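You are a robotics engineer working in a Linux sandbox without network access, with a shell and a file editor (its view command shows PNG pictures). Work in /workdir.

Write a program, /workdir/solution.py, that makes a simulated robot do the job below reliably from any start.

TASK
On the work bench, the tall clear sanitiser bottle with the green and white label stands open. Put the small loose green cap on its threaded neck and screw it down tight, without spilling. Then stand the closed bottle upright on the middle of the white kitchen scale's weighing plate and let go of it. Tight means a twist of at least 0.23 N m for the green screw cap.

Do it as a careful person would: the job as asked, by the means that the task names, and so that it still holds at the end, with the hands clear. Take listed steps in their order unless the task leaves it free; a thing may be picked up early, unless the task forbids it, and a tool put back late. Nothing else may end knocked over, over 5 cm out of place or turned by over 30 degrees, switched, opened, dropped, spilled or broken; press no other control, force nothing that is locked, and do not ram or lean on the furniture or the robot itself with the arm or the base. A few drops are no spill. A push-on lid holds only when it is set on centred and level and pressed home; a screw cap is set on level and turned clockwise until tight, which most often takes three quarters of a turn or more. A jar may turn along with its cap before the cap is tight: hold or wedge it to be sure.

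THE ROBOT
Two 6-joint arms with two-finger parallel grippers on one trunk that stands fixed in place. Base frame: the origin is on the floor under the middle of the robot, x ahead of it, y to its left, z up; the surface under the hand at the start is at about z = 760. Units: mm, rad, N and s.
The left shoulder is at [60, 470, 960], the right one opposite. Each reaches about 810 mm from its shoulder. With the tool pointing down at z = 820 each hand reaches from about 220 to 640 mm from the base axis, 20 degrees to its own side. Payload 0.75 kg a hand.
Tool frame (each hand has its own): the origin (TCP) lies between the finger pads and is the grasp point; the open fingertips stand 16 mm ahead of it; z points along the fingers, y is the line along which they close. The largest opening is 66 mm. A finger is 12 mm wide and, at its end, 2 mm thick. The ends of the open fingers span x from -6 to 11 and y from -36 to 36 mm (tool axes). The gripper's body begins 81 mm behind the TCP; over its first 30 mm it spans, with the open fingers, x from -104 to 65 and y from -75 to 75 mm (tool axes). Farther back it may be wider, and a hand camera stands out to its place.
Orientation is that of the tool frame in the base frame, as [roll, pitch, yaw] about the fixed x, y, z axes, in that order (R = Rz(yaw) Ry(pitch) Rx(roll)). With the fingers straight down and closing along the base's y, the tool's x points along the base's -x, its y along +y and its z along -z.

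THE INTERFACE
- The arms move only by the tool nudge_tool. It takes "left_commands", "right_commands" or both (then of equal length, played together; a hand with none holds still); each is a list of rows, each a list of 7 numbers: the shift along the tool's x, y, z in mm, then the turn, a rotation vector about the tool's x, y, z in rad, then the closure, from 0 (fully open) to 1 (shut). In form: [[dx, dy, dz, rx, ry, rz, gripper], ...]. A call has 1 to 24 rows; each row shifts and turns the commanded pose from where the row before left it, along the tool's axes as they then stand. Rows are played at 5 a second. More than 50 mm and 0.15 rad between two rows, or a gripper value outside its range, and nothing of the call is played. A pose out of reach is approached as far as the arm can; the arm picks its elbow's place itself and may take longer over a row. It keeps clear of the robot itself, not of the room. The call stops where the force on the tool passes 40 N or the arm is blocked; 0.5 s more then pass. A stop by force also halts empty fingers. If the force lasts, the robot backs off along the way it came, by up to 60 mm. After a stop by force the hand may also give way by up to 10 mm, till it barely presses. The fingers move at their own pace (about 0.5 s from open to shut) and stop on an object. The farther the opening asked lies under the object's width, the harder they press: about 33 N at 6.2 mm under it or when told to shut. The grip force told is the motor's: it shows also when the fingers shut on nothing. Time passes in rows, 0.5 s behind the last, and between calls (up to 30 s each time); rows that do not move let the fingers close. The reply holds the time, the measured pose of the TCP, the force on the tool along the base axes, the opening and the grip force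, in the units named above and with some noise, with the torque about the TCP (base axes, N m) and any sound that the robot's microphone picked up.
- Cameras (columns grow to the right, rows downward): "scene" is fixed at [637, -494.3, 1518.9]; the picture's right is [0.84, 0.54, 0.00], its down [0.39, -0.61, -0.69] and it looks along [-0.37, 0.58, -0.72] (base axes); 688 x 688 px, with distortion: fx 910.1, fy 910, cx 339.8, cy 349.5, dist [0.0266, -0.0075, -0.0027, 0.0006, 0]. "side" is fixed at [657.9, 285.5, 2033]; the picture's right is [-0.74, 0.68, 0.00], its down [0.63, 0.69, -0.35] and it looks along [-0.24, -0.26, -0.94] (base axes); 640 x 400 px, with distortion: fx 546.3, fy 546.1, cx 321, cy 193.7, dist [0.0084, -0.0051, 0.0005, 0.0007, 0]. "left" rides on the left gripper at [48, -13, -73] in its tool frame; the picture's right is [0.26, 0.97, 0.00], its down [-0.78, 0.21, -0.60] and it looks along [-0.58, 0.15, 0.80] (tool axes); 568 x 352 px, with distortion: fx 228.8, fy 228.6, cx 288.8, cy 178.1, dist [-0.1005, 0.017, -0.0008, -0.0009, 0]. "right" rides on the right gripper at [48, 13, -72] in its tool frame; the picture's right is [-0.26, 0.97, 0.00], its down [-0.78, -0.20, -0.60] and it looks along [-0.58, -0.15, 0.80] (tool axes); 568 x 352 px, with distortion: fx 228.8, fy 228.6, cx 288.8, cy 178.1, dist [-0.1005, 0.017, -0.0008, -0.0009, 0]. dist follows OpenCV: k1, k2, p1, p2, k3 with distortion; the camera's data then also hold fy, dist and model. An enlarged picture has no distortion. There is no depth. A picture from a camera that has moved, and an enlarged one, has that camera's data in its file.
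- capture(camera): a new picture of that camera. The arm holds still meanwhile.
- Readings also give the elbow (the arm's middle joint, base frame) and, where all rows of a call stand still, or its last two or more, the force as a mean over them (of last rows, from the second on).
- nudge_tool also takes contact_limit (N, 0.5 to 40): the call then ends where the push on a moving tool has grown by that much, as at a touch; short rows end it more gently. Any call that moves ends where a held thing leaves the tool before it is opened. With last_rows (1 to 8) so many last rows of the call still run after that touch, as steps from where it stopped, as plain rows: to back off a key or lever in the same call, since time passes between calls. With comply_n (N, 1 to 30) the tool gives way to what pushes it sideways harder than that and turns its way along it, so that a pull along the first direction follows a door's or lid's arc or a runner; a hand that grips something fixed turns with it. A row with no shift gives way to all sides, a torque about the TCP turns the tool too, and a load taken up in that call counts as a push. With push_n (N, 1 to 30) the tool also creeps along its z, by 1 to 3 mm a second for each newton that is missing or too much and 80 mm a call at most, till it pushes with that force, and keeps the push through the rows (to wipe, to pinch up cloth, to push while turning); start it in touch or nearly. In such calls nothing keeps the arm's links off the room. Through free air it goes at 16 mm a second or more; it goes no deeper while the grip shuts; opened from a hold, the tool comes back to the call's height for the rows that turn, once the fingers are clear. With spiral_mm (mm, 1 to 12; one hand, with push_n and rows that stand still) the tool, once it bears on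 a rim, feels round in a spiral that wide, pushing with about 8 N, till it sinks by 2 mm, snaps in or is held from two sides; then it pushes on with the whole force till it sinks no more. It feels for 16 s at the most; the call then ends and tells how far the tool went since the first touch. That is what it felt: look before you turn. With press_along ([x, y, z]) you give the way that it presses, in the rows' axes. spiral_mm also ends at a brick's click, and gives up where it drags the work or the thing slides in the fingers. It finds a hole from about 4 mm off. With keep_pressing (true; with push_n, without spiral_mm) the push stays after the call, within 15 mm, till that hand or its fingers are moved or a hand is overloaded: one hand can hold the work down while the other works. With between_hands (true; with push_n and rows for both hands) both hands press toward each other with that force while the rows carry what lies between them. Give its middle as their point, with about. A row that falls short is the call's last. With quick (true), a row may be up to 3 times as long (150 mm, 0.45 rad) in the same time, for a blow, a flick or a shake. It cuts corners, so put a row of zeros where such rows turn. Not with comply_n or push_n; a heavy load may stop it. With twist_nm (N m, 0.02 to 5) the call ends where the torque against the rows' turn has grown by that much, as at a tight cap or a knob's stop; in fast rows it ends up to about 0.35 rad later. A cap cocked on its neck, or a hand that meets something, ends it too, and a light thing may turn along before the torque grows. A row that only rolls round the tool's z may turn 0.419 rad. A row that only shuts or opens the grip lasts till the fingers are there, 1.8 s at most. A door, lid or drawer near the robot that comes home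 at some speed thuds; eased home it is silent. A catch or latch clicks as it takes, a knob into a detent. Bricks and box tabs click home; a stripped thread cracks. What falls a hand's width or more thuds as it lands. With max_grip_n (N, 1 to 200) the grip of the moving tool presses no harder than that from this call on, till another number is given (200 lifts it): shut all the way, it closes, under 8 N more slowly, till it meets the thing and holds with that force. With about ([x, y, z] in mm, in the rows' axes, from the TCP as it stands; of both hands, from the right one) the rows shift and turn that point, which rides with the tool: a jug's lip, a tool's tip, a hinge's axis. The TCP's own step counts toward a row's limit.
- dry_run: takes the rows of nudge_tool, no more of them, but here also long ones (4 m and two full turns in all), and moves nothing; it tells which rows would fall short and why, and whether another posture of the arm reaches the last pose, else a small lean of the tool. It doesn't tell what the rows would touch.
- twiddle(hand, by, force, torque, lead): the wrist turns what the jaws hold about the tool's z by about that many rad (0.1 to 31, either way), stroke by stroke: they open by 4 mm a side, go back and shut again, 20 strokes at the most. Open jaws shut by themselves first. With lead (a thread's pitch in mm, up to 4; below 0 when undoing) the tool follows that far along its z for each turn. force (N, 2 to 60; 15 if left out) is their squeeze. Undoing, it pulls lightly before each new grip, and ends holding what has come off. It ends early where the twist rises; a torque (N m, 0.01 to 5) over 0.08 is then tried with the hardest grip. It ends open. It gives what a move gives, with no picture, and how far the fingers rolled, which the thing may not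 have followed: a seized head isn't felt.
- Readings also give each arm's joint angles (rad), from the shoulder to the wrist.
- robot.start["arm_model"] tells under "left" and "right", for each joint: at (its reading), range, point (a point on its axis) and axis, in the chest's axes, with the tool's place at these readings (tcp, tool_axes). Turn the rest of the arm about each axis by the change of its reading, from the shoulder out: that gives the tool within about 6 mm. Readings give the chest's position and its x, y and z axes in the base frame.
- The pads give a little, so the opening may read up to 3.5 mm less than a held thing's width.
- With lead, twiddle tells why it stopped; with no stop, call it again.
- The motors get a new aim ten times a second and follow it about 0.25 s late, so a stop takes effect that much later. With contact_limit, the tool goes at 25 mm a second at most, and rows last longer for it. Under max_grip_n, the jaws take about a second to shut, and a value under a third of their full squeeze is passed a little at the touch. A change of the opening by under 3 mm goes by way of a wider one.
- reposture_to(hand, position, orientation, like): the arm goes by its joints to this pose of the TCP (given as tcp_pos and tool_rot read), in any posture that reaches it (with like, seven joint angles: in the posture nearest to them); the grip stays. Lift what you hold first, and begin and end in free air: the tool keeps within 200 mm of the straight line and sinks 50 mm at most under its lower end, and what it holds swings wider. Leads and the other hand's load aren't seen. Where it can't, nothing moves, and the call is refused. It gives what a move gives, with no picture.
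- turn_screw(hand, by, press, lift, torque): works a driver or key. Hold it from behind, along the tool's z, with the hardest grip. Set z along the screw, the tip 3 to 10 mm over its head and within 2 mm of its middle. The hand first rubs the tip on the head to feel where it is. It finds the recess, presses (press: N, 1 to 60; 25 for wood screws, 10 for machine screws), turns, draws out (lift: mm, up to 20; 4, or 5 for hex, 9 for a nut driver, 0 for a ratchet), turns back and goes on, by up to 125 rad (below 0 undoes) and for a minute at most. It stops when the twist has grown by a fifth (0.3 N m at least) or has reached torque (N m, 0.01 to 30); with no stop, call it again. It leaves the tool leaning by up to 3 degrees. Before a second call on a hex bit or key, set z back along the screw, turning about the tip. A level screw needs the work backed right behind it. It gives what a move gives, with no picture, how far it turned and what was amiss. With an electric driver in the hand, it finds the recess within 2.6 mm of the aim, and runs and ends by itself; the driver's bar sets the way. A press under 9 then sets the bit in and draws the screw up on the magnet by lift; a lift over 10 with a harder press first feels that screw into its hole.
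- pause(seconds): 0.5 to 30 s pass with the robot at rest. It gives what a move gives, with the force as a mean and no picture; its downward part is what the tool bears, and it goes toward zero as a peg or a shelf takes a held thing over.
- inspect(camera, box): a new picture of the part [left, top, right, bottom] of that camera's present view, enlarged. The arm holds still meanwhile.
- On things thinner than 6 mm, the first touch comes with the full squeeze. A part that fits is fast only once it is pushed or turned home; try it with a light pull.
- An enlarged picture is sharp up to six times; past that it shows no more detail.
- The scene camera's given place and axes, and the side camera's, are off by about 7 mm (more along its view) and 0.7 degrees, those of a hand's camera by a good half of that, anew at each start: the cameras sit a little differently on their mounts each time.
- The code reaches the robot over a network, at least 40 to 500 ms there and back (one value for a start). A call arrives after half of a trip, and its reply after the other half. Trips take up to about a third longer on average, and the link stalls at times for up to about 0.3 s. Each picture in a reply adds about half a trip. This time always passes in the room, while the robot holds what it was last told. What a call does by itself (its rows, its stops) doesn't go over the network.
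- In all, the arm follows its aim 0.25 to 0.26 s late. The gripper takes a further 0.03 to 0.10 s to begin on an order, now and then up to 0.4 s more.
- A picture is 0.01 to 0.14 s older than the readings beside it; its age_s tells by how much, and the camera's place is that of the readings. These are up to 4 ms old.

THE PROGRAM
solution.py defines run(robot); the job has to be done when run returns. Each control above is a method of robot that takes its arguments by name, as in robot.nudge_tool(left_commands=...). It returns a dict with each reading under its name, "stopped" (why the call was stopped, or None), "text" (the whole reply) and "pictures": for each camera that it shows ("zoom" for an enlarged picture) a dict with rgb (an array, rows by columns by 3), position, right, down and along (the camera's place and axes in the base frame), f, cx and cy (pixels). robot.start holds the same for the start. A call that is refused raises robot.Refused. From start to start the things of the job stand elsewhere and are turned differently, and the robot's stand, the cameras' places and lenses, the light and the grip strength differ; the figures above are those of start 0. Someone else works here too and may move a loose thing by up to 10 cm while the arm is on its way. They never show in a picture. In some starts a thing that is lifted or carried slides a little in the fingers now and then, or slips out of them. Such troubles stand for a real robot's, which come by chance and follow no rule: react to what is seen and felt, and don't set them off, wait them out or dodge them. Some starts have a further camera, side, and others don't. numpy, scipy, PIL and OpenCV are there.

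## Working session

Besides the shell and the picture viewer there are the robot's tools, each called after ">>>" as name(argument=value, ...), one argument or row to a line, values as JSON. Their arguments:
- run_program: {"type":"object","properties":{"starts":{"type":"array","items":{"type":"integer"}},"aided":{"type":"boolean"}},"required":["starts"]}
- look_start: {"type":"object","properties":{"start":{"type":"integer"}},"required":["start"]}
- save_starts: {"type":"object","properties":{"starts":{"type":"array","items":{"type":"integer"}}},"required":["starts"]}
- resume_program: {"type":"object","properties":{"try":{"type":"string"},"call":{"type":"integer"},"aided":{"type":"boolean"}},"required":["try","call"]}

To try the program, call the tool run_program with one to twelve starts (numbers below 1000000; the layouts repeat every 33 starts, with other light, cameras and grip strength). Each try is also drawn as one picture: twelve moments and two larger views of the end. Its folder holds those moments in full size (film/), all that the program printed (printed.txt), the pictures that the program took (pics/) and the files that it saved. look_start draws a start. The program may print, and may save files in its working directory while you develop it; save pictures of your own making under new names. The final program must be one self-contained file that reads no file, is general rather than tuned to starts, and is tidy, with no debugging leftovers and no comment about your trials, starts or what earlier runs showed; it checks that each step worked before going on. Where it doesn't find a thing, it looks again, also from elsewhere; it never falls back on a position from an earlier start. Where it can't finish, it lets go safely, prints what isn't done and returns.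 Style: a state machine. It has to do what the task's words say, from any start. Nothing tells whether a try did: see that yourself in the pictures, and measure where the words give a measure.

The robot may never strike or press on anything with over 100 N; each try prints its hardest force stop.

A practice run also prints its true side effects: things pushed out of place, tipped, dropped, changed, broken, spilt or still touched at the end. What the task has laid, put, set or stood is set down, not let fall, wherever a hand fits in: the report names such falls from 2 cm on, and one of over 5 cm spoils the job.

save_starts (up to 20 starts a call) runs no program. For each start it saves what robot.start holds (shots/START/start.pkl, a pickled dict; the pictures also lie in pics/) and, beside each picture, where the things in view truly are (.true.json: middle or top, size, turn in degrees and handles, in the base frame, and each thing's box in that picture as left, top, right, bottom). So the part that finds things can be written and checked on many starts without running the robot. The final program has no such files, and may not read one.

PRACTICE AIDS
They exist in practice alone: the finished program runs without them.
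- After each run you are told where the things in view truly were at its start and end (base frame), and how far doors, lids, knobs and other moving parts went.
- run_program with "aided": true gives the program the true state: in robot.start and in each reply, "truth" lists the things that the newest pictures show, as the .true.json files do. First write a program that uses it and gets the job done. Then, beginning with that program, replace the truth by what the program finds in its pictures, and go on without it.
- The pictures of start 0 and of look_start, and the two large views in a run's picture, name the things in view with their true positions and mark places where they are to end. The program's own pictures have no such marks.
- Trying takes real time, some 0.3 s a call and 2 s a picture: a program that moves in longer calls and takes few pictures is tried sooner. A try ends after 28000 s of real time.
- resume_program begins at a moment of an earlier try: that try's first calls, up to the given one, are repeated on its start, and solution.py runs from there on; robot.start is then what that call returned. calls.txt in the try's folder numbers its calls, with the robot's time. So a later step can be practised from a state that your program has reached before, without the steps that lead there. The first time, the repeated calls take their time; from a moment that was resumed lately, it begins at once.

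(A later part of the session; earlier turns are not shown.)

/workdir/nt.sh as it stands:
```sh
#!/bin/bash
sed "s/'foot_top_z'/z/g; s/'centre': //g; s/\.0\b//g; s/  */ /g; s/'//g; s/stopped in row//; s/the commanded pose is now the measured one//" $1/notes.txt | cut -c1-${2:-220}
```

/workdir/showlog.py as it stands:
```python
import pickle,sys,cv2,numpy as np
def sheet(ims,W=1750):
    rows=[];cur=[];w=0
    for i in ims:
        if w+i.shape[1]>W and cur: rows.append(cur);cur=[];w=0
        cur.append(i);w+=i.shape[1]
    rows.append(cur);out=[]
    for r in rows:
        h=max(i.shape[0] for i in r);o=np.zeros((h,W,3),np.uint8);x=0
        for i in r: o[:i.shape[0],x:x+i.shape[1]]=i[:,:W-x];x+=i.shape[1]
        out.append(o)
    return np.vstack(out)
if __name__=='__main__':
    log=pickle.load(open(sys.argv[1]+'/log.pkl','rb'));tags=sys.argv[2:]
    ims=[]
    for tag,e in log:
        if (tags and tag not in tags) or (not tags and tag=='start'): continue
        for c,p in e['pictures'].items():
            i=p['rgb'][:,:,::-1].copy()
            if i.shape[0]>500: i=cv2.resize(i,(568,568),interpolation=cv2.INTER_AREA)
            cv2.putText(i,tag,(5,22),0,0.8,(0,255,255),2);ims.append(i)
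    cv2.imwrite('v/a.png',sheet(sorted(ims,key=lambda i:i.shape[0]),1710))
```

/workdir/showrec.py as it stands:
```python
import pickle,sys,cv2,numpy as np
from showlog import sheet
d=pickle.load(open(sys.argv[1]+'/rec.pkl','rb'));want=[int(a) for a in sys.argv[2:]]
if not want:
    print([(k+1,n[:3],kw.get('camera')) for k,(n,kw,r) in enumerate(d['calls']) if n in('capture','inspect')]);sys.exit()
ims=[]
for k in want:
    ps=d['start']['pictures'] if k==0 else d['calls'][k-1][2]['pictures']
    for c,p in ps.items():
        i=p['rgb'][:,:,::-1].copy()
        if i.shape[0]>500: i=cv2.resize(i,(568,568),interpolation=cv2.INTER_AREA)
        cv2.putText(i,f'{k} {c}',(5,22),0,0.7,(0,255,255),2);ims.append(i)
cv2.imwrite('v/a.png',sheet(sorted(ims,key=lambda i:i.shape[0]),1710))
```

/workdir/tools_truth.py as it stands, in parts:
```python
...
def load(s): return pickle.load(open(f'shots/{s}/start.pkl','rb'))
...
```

```bash
cd /workdir; ./nt.sh runs/011_start0 210 | grep -v " look \| left \[\| right \[" | sed -n 14,50p; echo ======; ./nt.sh runs/011_start7 210 | grep -v " look \| left \[\| right \[" | head -70
```

```text
[28 32s] held bottle [338. -70.7 773.9] [-1.3 -0.4 -0.3] 0.65 was [337.4 -70.2 772.8] 22.4 | T [[334, -68, 859], -45, 1, [770, 948]] [[430, -190, 768], 180, 0, [760, 776]]
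[30 36s] down [-1.6 0.4 9.8]
[31 37s] down [1. 0.2 5.9]
[32 38s] down [ 0.4 -0.4 3.6]
[33 39s] down [ 0.5 -0.6 3.6]
[34 40s] down [ 0.5 -0.8 3.5]
[36 42s] open [ 0.3 -0.6 1.4]
[38 42s] bottle [338.1 -68.5 760. ] 0.7 18
[38 42s] == hold_bottle | T [[336, -69, 848], -45, 0, [760, 936]] [[430, -190, 768], 180, 0, [760, 776]]
[48 52s] hold 63.7 [336.2 -64.1 897.9] [337.7 -68.2 760. ] [-0.5 -1.3 0. ] 0.66 | T [[334, -69, 849], -45, 1, [760, 937]] [[430, -190, 768], 180, 0, [760, 776]]
[48 52s] == pick_cap | T [[334, -69, 849], -45, 1, [760, 937]] [[430, -190, 768], 180, 0, [760, 776]]
[48 52s] yaw 0.9 28.55 [14 21 39 15 15 20 15 19 12 29 19 -8 -2 11 10 -4 -5]
[51 55s] cap [ 432.4 -189.8 760. ] 0.99
[56 60s] cap [ 432.4 -190.1 760. ] 0.99
[60 64s] cap [ 432.4 -189.9 760. ] 0.99
[63 66s] cap [ 432.5 -190. 760. ] 0.99
[68 69s] held cap [ 0.2 -0.1 16.2] [ 432.9 -192.4 780.9] [0.6 0.4 0. ] 0.75 28.5 | T [[332, -68, 848], -45, 1, [760, 937]] [[431, -192, 789], -178, 3, [780, 798]]
[68 69s] == set_cap_on | T [[332, -68, 848], -45, 1, [760, 937]] [[431, -192, 789], -178, 3, [780, 798]]
[74 77s] held cap [ 0.4 -0.2 18.1] [328.6 -59.4 981.8] [3.5 0.8 0. ] 0.82 28.5 | T [[332, -68, 848], -45, 1, [760, 937]] [[326, -62, 988], 132, 4, [979, 997]]
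[76 77s] neck [331.4 -66.2 936.3] [-0.4 -1.2 -0. ] 0.62 | T [[332, -68, 848], -45, 1, [760, 937]] [[326, -62, 988], 132, 4, [979, 997]]
[81 82s] held cap [ 0.2 0.3 16.2] [330.8 -66.1 944.6] [ 2.6 -0.1 0. ] 0.7 28.5 | T [[331, -68, 848], -45, 1, [760, 937]] [[329, -68, 951], 131, 3, [942, 960]]
[82 102s] spiral [1, -0.2, 0.4]
[84 102s] cap on neck [335.5 -61.7 939.3] [ 8.3 -1.2 -0.1] 0.44 [ 4.1 4.5 179.3] | T [[332, -67, 848], -41, 0, [760, 936]] [[334, -64, 946], 133, 7, [936, 956]]
[84 102s] !!!! the cap does not show on the neck
[84 102s] == start_over | T [[332, -67, 848], -41, 0, [760, 936]] [[334, -64, 946], 133, 7, [936, 956]]
[90 112s] down [-0.2 0.9 2.7]
[91 113s] down [-0.1 1.1 2.7]
[99 128s] == survey | T [[332, -67, 848], -41, 0, [760, 936]] [[434, -192, 768], -178, 0, [760, 776]]
[104 133s] scale [473.4 117. 778. ] [ 0. 0. -0.1] 0.6 1.96
[104 133s] bottle [333.3 -65.6 760. ] 0.66 210
[104 133s] cap [ 436.6 -192. 760. ] 0.93
[104 133s] == reach_bottle | T [[332, -67, 848], -41, 0, [760, 936]] [[434, -192, 768], -178, 0, [760, 776]]
[108 140s] bottle [333.3 -65.7 760. ] 0.7 18
[111 144s] bottle [333.6 -65.7 760. ] 0.7 18
[117 149s] bottle [333.5 -65.7 760. ] 0.68 18
[119 152s] == shift_bottle | T [[332, -67, 848], -41, 0, [760, 936]] [[434, -192, 768], -178, 0, [760, 776]]
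[119 152s] spot [333.5 -65.7 760. ]
======
[0 0s] == get_ready | T [[404, -118, 848], 92, 0, [760, 936]] [[480, -140, 768], 180, 0, [760, 776]]
[2 7s] == survey | T [[404, -118, 848], 92, 0, [760, 936]] [[480, -140, 768], 180, 0, [760, 776]]
[6 10s] scale [526. 159.5 778. ] [ 0. 0. -0.2] 0.54 2.72
[6 10s] bottle [ 406.6 -120.9 760. ] 0.72 210
[6 10s] cap [ 483. -145.2 760. ] 0.93
[6 10s] == reach_bottle | T [[404, -118, 848], 92, 0, [760, 936]] [[480, -140, 768], 180, 0, [760, 776]]
[10 16s] bottle [ 406.3 -120.4 760. ] 0.65 18
[13 18s] bottle [ 406.3 -120.5 760. ] 0.51 18
[19 23s] bottle [ 406.4 -120.6 760. ] 0.33 18
[20 23s] bottle [ 406.4 -121.5 760. ] 0.33 130
[20 23s] !!!! the bottle is not where it was
[20 23s] == start_over | T [[404, -118, 848], 92, 0, [760, 936]] [[480, -140, 768], 180, 0, [760, 776]]
[24 30s] == survey | T [[404, -118, 848], 92, 0, [760, 936]] [[480, -140, 768], 180, 0, [760, 776]]
[29 35s] scale [525.8 159.3 778. ] [ 0. 0. -0.4] 0.52 1.26
[29 35s] bottle [ 406.4 -120.6 760. ] 0.63 210
[29 35s] cap [ 482.9 -145. 760. ] 0.94
[29 35s] == reach_bottle | T [[404, -118, 848], 92, 0, [760, 936]] [[480, -140, 768], 180, 0, [760, 776]]
[34 42s] bottle [ 406.2 -120.4 760. ] 0.66 18
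[38 45s] bottle [ 406. -120.4 760. ] 0.57 18
[44 50s] bottle [ 406.2 -120.2 760. ] 0.41 18
[45 52s] == shift_bottle | T [[404, -118, 848], 92, 0, [760, 936]] [[480, -140, 768], 180, 0, [760, 776]]
[45 52s] spot [ 340. -100. 760.]
[46 53s] gripped 23.5 31.7
[51 56s] held bottle [ 407.9 -121.7 774.6] [-0.7 -1.4 -0.5] 0.35 was [ 404.7 -120.9 772.6] 23.4 | T [[403, -120, 861], 91, 1, [772, 950]] [[480, -140, 768], 180, 0, [760, 776]]
[56 60s] held bottle [338.2 -96.2 778.7] [-1.9 -0.8 -0.3] 0.43 was [ 336.9 -100.9 775. ] 23.4 | T [[333, -100, 861], 91, 1, [772, 950]] [[480, -140, 768], 180, 0, [760, 776]]
[58 63s] down [-1. -1.3 6.4]
[59 64s] down [ 0.5 -0.9 6.3]
[60 65s] down [ 1.2 -0.3 6.3]
[62 67s] open [0. 1.3 2.9]
[64 67s] bottle [ 336.7 -105.3 760. ] 0.47 18
[64 67s] == hold_bottle | T [[335, -104, 848], 91, 0, [760, 936]] [[480, -140, 768], 180, 0, [760, 776]]
[71 73s] hold 61.8 [ 336.1 -103.1 900.1] [ 336.9 -105.4 760. ] [-0. -0.1 0. ] 0.36 | T [[335, -104, 848], 91, 0, [760, 936]] [[480, -140, 768], 180, 0, [760, 776]]
[71 73s] == pick_cap | T [[335, -104, 848], 91, 0, [760, 936]] [[480, -140, 768], 180, 0, [760, 776]]
[71 73s] yaw -0 24.85 [35 20 13 10 11 21 25 13 8 24 24 22 -3 -7 -8 7 0]
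[74 76s] cap [ 483.7 -143. 760. ] 1
[77 78s] cap [ 483.9 -142.8 760. ] 0.99
[80 80s] cap [ 483.6 -143.1 760. ] 1
[83 82s] cap [ 483.7 -143.2 760. ] 1
[88 85s] held cap [ 4.1 -0.1 16. ] [ 479.8 -144. 777.9] [-0.8 -0.4 0. ] 0.9 29 | T [[334, -104, 848], 91, 0, [760, 936]] [[477, -141, 786], -180, 1, [777, 794]]
[88 85s] == set_cap_on | T [[334, -104, 848], 91, 0, [760, 936]] [[477, -141, 786], -180, 1, [777, 794]]
[93 91s] held cap [ 4.8 -0.3 18.2] [ 334. -100.2 981.8] [ 2. -0.1 0. ] 0.88 28.3 | T [[334, -104, 848], 91, 0, [760, 936]] [[331, -99, 987], 168, 1, [979, 996]]
[95 91s] neck [ 335.9 -104. 936.3] [-0.7 -0. 0. ] 0.37 | T [[334, -104, 848], 91, 0, [760, 936]] [[331, -99, 987], 168, 1, [979, 996]]
[100 95s] held cap [ 3.9 -0.1 18.6] [ 337.1 -104.1 943.8] [ 2.4 -0.1 0. ] 0.78 28.3 | T [[334, -104, 848], 91, 0, [760, 936]] [[334, -103, 950], 168, 1, [941, 958]]
[101 114s] spiral [-0.2, 0.2, -0.5]
[103 114s] cap on neck [ 336.1 -103.4 928.1] [-0.5 0.8 0. ] 0.38 [ 0.2 0.7 168.1] | T [[334, -103, 848], 91, 1, [760, 937]] [[334, -103, 934], 168, 0, [926, 942]]
[103 114s] !!!! the cap does not show on the neck
[103 114s] == start_over | T [[334, -103, 848], 91, 1, [760, 937]] [[334, -103, 934], 168, 0, [926, 942]]
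[109 123s] down [ 0.5 -0.4 2.1]
[110 124s] down [ 0.6 -0.3 2.1]
[118 138s] == survey | T [[334, -109, 848], 91, 0, [760, 936]] [[481, -145, 768], 166, 0, [760, 776]]
[123 142s] scale [525.9 159.3 778. ] [ 0. 0. -0.1] 0.62 0.42
[123 142s] bottle [ 335.8 -111.6 760. ] 0.62 210
[123 142s] cap [ 483.9 -147.2 760. ] 0.91
[123 142s] == reach_bottle | T [[334, -109, 848], 91, 0, [760, 936]] [[481, -145, 768], 166, 0, [760, 776]]
[127 148s] bottle [ 335.8 -110.7 760. ] 0.65 18
[130 150s] bottle [ 335.8 -110.6 760. ] 0.5 18
[136 155s] bottle [ 335.7 -110.7 760. ] 0.36 18
[136 155s] == shift_bottle | T [[334, -109, 848], 91, 0, [760, 936]] [[481, -145, 768], 166, 0, [760, 776]]
[136 155s] spot [ 335.7 -110.7 760. ]
[136 155s] == hold_bottle | T [[334, -109, 848], 91, 0, [760, 936]] [[481, -145, 768], 166, 0, [760, 776]]
[143 161s] hold 62.9 [ 335.2 -106.9 898.2] [ 335.9 -111.2 760. ] [-0.6 -0. 0. ] 0.35 | T [[334, -109, 848], 91, 0, [760, 936]] [[481, -145, 768], 166, 0, [760, 776]]
[143 161s] == pick_cap | T [[334, -109, 848], 91, 0, [760, 936]] [[481, -145, 768], 166, 0, [760, 776]]
[143 161s] yaw -0 25.82 [36 20 15 10 9 22 26 13 5 25 24 22 -2 -3 -8 7 1]
[146 164s] cap [ 484.3 -147.9 760. ] 1
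[149 167s] cap [ 484.3 -148.2 760. ] 0.99
[152 169s] cap [ 484.2 -148.1 760. ] 1
[158 173s] cap [ 484.2 -148.1 760. ] 1
[163 176s] held cap [ 2.3 -0.2 16.3] [ 479.5 -148.6 776.7] [-0.7 0.2 0. ] 0.87 28.3 | T [[333, -109, 848], 91, 0, [760, 936]] [[476, -146, 784], 165, 3, [775, 793]]
[163 176s] == set_cap_on | T [[333, -109, 848], 91, 0, [760, 936]] [[476, -146, 784], 165, 3, [775, 793]]
[168 182s] held cap [ 2.5 -1.1 17.6] [ 332.5 -104.4 980.4] [ 3. -0.1 0. ] 0.85 28.3 | T [[333, -108, 848], 91, 0, [760, 936]] [[330, -104, 986], 166, 2, [977, 995]]
```

```bash
cd /workdir; python3 showrec.py runs/011_start7 18 19 102 103 95 94; cp v/a.png v/b.png;  python3 showrec.py runs/011_start0 68 67 81 83 84 80; ./nt.sh runs/011_start0 210 | sed -n '/^\[52 /,/^\[68 /p' | head -30;  ./nt.sh runs/011_start0 210 | grep "spiral\|on neck\|held cap" | cut -c1-200
```

```text
[52 58s] right [5.1 2.7 0.6] 0.28
[53 59s] right [ 0. 0. -5.9] 0.7
[54 60s] right [-0.2 -1.1 1.8] 0.39
[55 60s] look right True 257 293 [ 1.3 -1.9 -1.2] [-0.2 3.5 2.3]
[56 60s] cap [ 432.4 -190.1 760. ] 0.99
[57 62s] right [0.9 2.5 6. ] 0.87
[58 64s] right [-0.1 -1. -0.9] 0.35
[59 64s] look right True 160 180 [ 1.3 -1.9 -1.3] [-0.2 3.1 1.4]
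[60 64s] cap [ 432.4 -189.9 760. ] 0.99
[61 66s] right [-0.7 -1. 0.2] 0.49
[62 66s] look right True 101 122 [ 1.2 -1.9 -1.4] [-0.1 2.9 1.4]
[63 66s] cap [ 432.5 -190. 760. ] 0.99
[66 69s] look right True 115 131 [ 1.2 -2. -1.3] [0. 2.8 1.6]
[68 69s] held cap [ 0.2 -0.1 16.2] [ 432.9 -192.4 780.9] [0.6 0.4 0. ] 0.75 28.5 | T [[332, -68, 848], -45, 1, [760, 937]] [[431, -192, 789], -178, 3, [780, 798]]
[68 69s] held cap [ 0.2 -0.1 16.2] [ 432.9 -192.4 780.9] [0.6 0.4 0. ] 0.75 28.5 | T [[332, -68, 848], -45, 1, [760, 937]] [[431, -192, 789], -178, 3, [780, 798]]
[74 77s] held cap [ 0.4 -0.2 18.1] [328.6 -59.4 981.8] [3.5 0.8 0. ] 0.82 28.5 | T [[332, -68, 848], -45, 1, [760, 937]] [[326, -62, 988], 132, 4, [979, 997]]
[81 82s] held cap [ 0.2 0.3 16.2] [330.8 -66.1 944.6] [ 2.6 -0.1 0. ] 0.7 28.5 | T [[331, -68, 848], -45, 1, [760, 937]] [[329, -68, 951], 131, 3, [942, 960]]
[82 102s] spiral [1, -0.2, 0.4]
[84 102s] cap on neck [335.5 -61.7 939.3] [ 8.3 -1.2 -0.1] 0.44 [ 4.1 4.5 179.3] | T [[332, -67, 848], -41, 0, [760, 936]] [[334, -64, 946], 133, 7, [936, 956]]
[143 172s] held cap [ 1.8 -0.5 16.3] [ 436.9 -195. 777. ] [0.8 0.6 0. ] 0.79 28.3 | T [[332, -68, 848], -41, 0, [760, 937]] [[435, -195, 785], -174, 3, [776, 794]]
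[149 180s] held cap [ 2.3 -0.2 17.7] [327.7 -58.6 980.3] [ 1.2 -0.3 0. ] 0.84 28.3 | T [[332, -68, 848], -41, 0, [760, 937]] [[326, -60, 986], 135, 4, [977, 995]]
[156 185s] held cap [ 2.7 0.1 16.7] [332.7 -66.9 944.8] [9.3 3.8 0. ] 0.74 28.3 | T [[332, -68, 848], -41, 0, [760, 937]] [[331, -69, 951], 134, 2, [942, 960]]
[157 205s] spiral [0.7, 0.8, -1.4]
[159 205s] cap on neck [334.3 -66.4 927.1] [ 1.5 3.9 -0. ] 0.38 [ 1.3 0.5 167.1] | T [[333, -67, 848], -39, 1, [760, 937]] [[333, -68, 934], 135, 1, [925, 942]]
[218 275s] held cap [-0.3 -0.4 16.4] [ 437.5 -197.2 777.4] [0. 0.1 0. ] 0.76 28.2 | T [[331, -72, 848], -39, 1, [760, 937]] [[435, -197, 786], -173, 1, [777, 794]]
[223 282s] held cap [ 0.1 -0.2 17.4] [327.3 -65.8 985.4] [0.8 0.2 0. ] 0.8 28.2 | T [[330, -72, 848], -39, 1, [760, 937]] [[325, -67, 992], 136, 1, [983, 1000]]
[232 288s] held cap [-0.5 -0.4 17.8] [329.1 -74. 943.8] [ 0.8 -0.4 0. ] 0.68 28.2 | T [[330, -72, 848], -39, 1, [760, 937]] [[327, -75, 950], 135, 0, [942, 958]]
[237 312s] spiral [4.7, -2.9, -3.2]
[239 312s] cap on neck [335.2 -68.4 930.2] [-0.1 10.1 0. ] 0.39 [ 4.3 2. 170.1] | T [[332, -70, 848], -37, 1, [760, 937]] [[334, -69, 936], 137, 12, [924, 948]]
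[349 439s] held cap [ 3.3 -0.4 17. ] [ 443.2 -199.4 781. ] [0.3 0.3 0. ] 0.85 28.3 | T [[327, -73, 849], -37, 1, [760, 938]] [[441, -199, 789], -172, 1, [781, 797]]
[355 447s] held cap [ 3.4 -0.1 19.4] [323.1 -66.3 981.8] [ 0.3 -0.2 0. ] 0.86 28.3 | T [[327, -73, 849], -37, 1, [760, 938]] [[321, -68, 988], 136, 3, [979, 997]]
[363 452s] held cap [ 3.9 0.3 17.5] [324.7 -70.6 947.6] [0.3 0.5 0. ] 0.78 28.3 | T [[327, -73, 849], -37, 1, [760, 938]] [[323, -72, 954], 136, 0, [946, 962]]
[366 474s] spiral [2, 0.8, -0.7]
[368 474s] cap on neck [328.1 -70.3 926.8] [ 6.3 1.9 -0.1] 0.35 [ 2.2 1.2 166.8] | T [[326, -73, 848], -35, 0, [760, 936]] [[327, -73, 934], 138, 1, [925, 942]]
[429 546s] held cap [ 2.4 0.1 16. ] [ 443.9 -205.2 778.8] [-0.1 -0.6 0. ] 0.86 29 | T [[322, -62, 848], -34, 0, [760, 937]] [[441, -205, 786], -174, 0, [778, 794]]
[435 555s] held cap [ 1.6 -0.3 18.2] [316.6 -56.2 977.9] [-0.4 0. 0. ] 0.81 29 | T [[321, -62, 848], -34, 0, [760, 937]] [[315, -58, 984], -87, 1, [976, 993]]
[444 561s] held cap [ 2.3 0.2 17.2] [321.7 -60.7 948.3] [3.1 0.3 0. ] 0.75 29 | T [[321, -62, 848], -34, 0, [760, 936]] [[320, -62, 954], -88, 1, [946, 963]]
[447 575s] spiral [-1.4, -4.3, -10.3]
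[449 575s] cap on neck [321.2 -62.3 927.2] [ 6.3 1.6 -0. ] 0.39 [ -1.2 -1.1 167.2] | T [[320, -63, 849], -34, 1, [760, 937]] [[320, -65, 934], -88, 2, [926, 943]]
[508 646s] held cap [ 1.5 -0.9 16.5] [ 451.5 -207. 778.5] [ 5.8 -0.3 0. ] 0.86 28.5 | T [[321, -61, 848], -34, 1, [760, 937]] [[449, -207, 786], -174, 1, [778, 795]]
[513 655s] held cap [ 2.2 0.1 17.8] [315.3 -54.3 985.2] [-0.1 0. 0. ] 0.84 28.5 | T [[321, -61, 848], -34, 1, [760, 937]] [[313, -56, 991], 101, 2, [983, 1000]]
[521 661s] held cap [ 2.2 -0.4 17. ] [321.5 -60.2 945.9] [1.2 0.1 0. ] 0.75 28.5 | T [[321, -61, 848], -34, 1, [760, 937]] [[320, -62, 952], 100, 1, [944, 961]]
[525 675s] spiral [-2.4, -4.3, -9.2]
[527 675s] cap on neck [320.1 -60.5 928.4] [ 6.8 -3.7 -0. ] 0.45 [ -1.9 -0.8 168.5] | T [[320, -62, 849], -34, 1, [760, 938]] [[318, -63, 935], 102, 7, [925, 945]]
```

View /workdir/v/b.png

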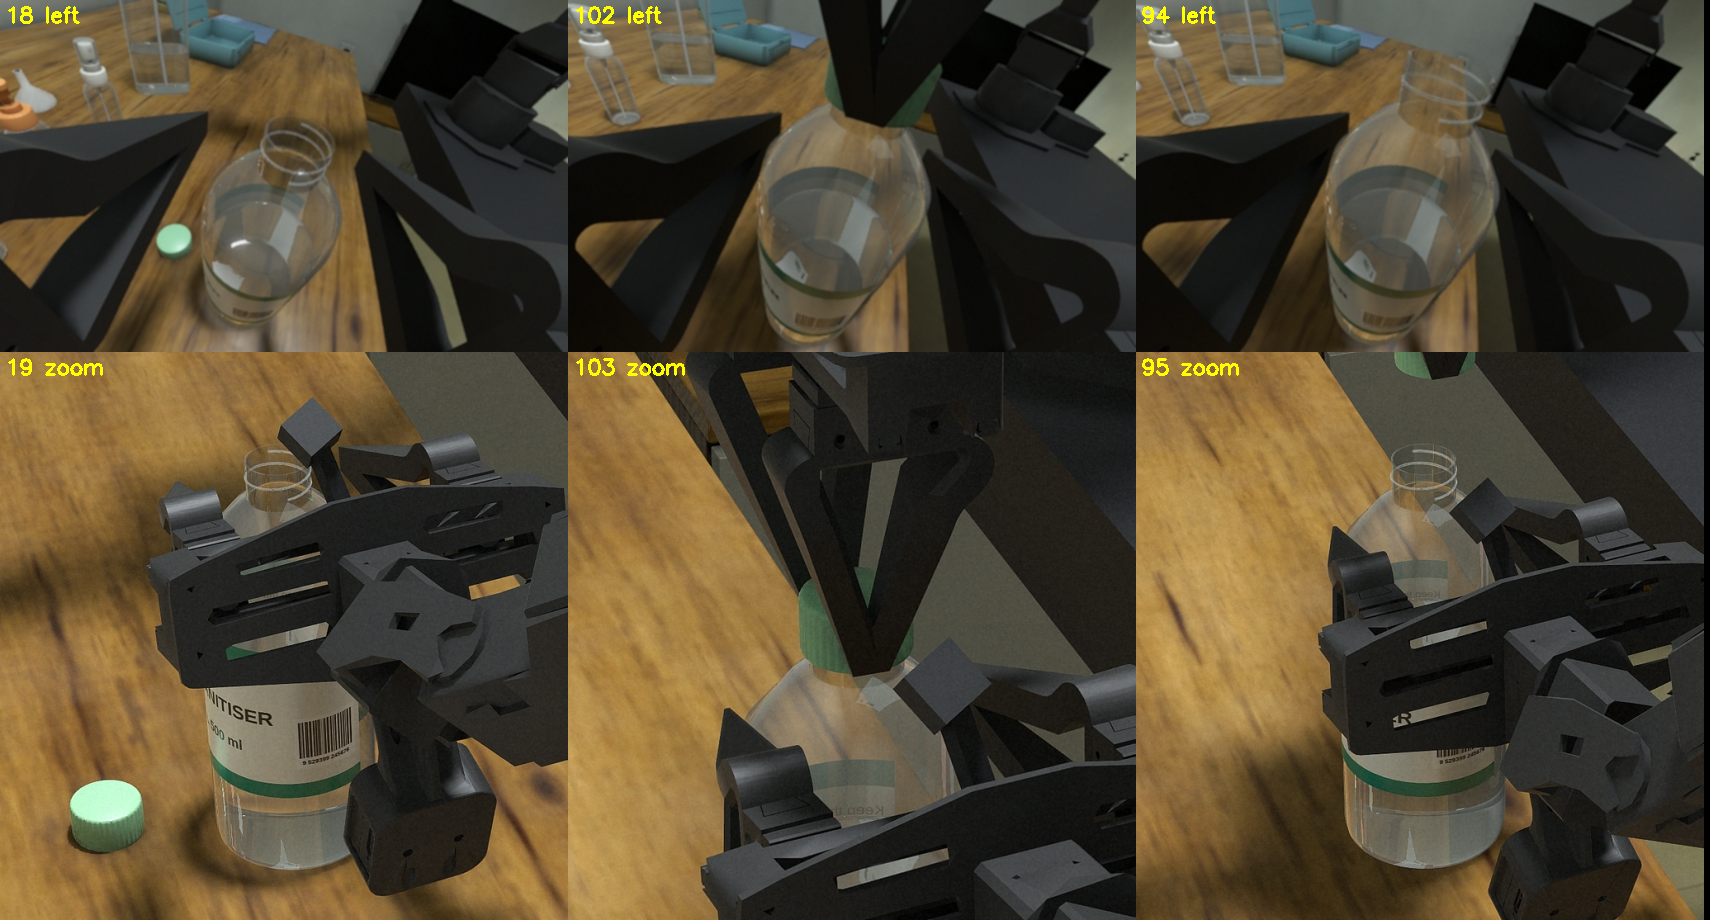

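View /workdir/v/a.png

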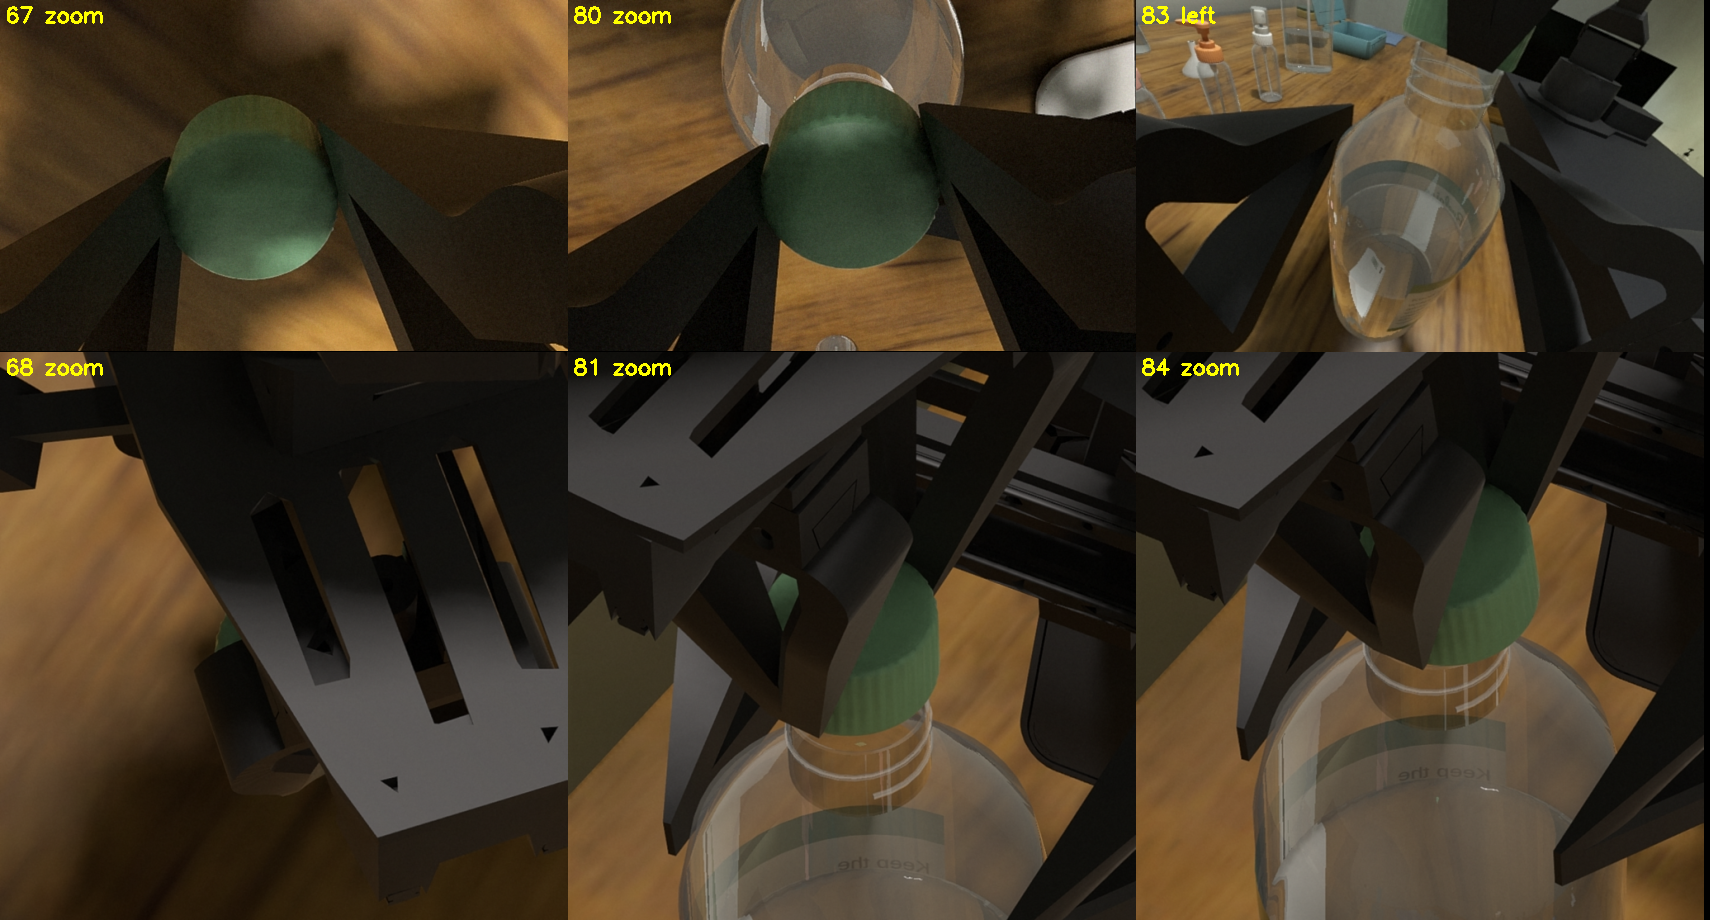

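```bash
cd /workdir; cat > t_shake.py <<'E'
import pickle,sys,numpy as np
from scipy.spatial.transform import Rotation as Ro
np.set_printoptions(precision=1,suppress=True,linewidth=200)
for run in sys.argv[1:]:
    d=pickle.load(open(run+'/rec.pkl','rb'));prev=d['start'];cl={'left':0,'right':0}
    for k,(n,kw,r) in enumerate(d['calls']):
        if n!='nudge_tool' or isinstance(r,str): continue
        for s in cl:
            if s+'_commands' in kw:
                c=kw[s+'_commands'][-1][6]
                if c!=cl[s]:
                    R=Ro.from_euler('xyz',r[s+'_tool_rot'])*Ro.from_euler('xyz',prev[s+'_tool_rot']).inv()
                    print(k+1,s,round(cl[s],2),'->',round(c,2),'z',prev[s+'_tcp_pos'][2],np.array(r[s+'_tcp_pos'])-prev[s+'_tcp_pos'],np.degrees(R.as_rotvec()),r[s+'_gripper_width'],(1000*(np.array(r[s+'_joint angles'])-prev[s+'_joint angles'])).round().astype(int))
                cl[s]=c
        prev=r
E
python3 t_shake.py runs/011_start0 runs/011_start7 | grep right | head -32; grep -n "spiral" runs/011_start0/calls.txt | head -3 | cut -c1-200
```

```text
64 right 0.0 -> 1.0 z 777.3 [ 4.  -3.3 -1.3] [ 0.  -0.6 -0.1] 28.5 [ -7   2   0   3  -9 -13  -2]
93 right 1.0 -> 0.32 z 776.0 [ 1.4 -1.3  0. ] [-0.  -0.2  0. ] 45.3 [-2 -2  0  2 -3 -2  1]
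95 right 0.32 -> 0.0 z 995.2 [ 0.1 -0.3  0.9] [-0.1 -0.1  0. ] 65.9 [ 0  0  0 -3 -1  2  0]
139 right 0.0 -> 1.0 z 776.5 [ 3.5 -3.3 -0.3] [ 0.1 -0.4  0. ] 28.3 [-9  0  0  0 -5 -9 -7]
168 right 1.0 -> 0.32 z 775.8 [ 1.2 -1.1  0.4] [-0.  -0.3 -0.1] 45.1 [-4  0  0  0 -4 -2  0]
170 right 0.32 -> 0.0 z 997.2 [-0.1  0.   0.8] [0. 0. 0.] 65.9 [ 0 -2  0 -2  0  2  0]
214 right 0.0 -> 1.0 z 776.8 [ 0.  -0.7 -0.5] [-0.1  0.1  0.4] 28.2 [ 0  1  0  0 -2  0 -5]
251 right 1.0 -> 0.32 z 778.0 [0.1 0.1 0. ] [ 0.  -0.2 -0.1] 45.1 [ 0  0  0  0  0 -1  0]
253 right 0.32 -> 0.0 z 998.5 [0.1 0.  1.1] [-0. -0.  0.] 65.9 [ 0  0  0 -3  0  4  0]
294 right 0.0 -> 1.0 z 776.3 [-1.8 -0.1 -0.2] [-0.1  0.5  0.2] 31.7 [ 0  0  0  2  5  5 -8]
295 right 1.0 -> 0.32 z 776.1 [-0.1 -0.2  0. ] [0. 0. 0.] 44.6 [0 0 0 0 0 0 0]
297 right 0.32 -> 0.0 z 1001.0 [ 0.2 -0.1  1.2] [-0.1 -0.   0.1] 65.6 [ 0  0  0 -5  0  3 -2]
345 right 0.0 -> 1.0 z 777.0 [ 0.6  0.8 -0.3] [ 0.1 -0.1  0. ] 28.3 [ 0  0  0 -2  2 -3 -2]
379 right 1.0 -> 0.32 z 776.9 [ 0.6 -2.  -0.7] [-0.  -0.   0.4] 45.1 [ -4  -2   0   3   0  -4 -10]
381 right 0.32 -> 0.0 z 1000.5 [-0.2  0.1  0.9] [0. 0. 0.] 65.9 [ 0  0  0 -4  0  2  0]
425 right 0.0 -> 1.0 z 777.1 [-0.1  0.3 -0.8] [ 0.1 -0.  -0.2] 29.0 [ 0  1  0  0  0 -4  2]
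458 right 1.0 -> 0.32 z 776.1 [ 2.2 -1.2  0.4] [ 0.  -0.4 -0.5] 44.5 [-2  0  0  0 -5 -4 10]
460 right 0.32 -> 0.0 z 999.1 [-0.1  0.1  0.5] [0. 0. 0.] 65.9 [ 0 -2  0 -2  0  2  2]
504 right 0.0 -> 1.0 z 776.7 [ 0.4  0.4 -0.2] [-0.  -0.1  0. ] 28.5 [ 0  0  0 -2  0 -2  0]
538 right 1.0 -> 0.32 z 776.6 [ 1.4 -0.4  0.1] [ 0.1 -0.3  0.2] 45.0 [-2  0  0  0 -1 -3 -3]
540 right 0.32 -> 0.0 z 997.5 [0.1 0.  0.7] [0. 0. 0.] 65.9 [ 0 -2  0 -2 -2  2  0]
84 right 0.0 -> 1.0 z 777.6 [ 1.7 -6.9 -0.7] [-0.9  0.  -0.6] 29.0 [ -9  -2   0   7 -14   5   8]
112 right 1.0 -> 0.32 z 777.2 [ 0.2  1.2 -0.4] [ 0.2 -0.1 -0. ] 45.0 [ 0 -2  0  2  1 -5 -2]
114 right 0.32 -> 0.0 z 1004.6 [ 0.3  0.3 -2.5] [0. 0. 0.] 66.0 [ 0 -4  0 12  0 -9  0]
159 right 0.0 -> 1.0 z 777.5 [-0.4 -3.5 -0.7] [-0.7  0.5 -0.6] 28.3 [-3  2  0 -2 -7 11 11]
```

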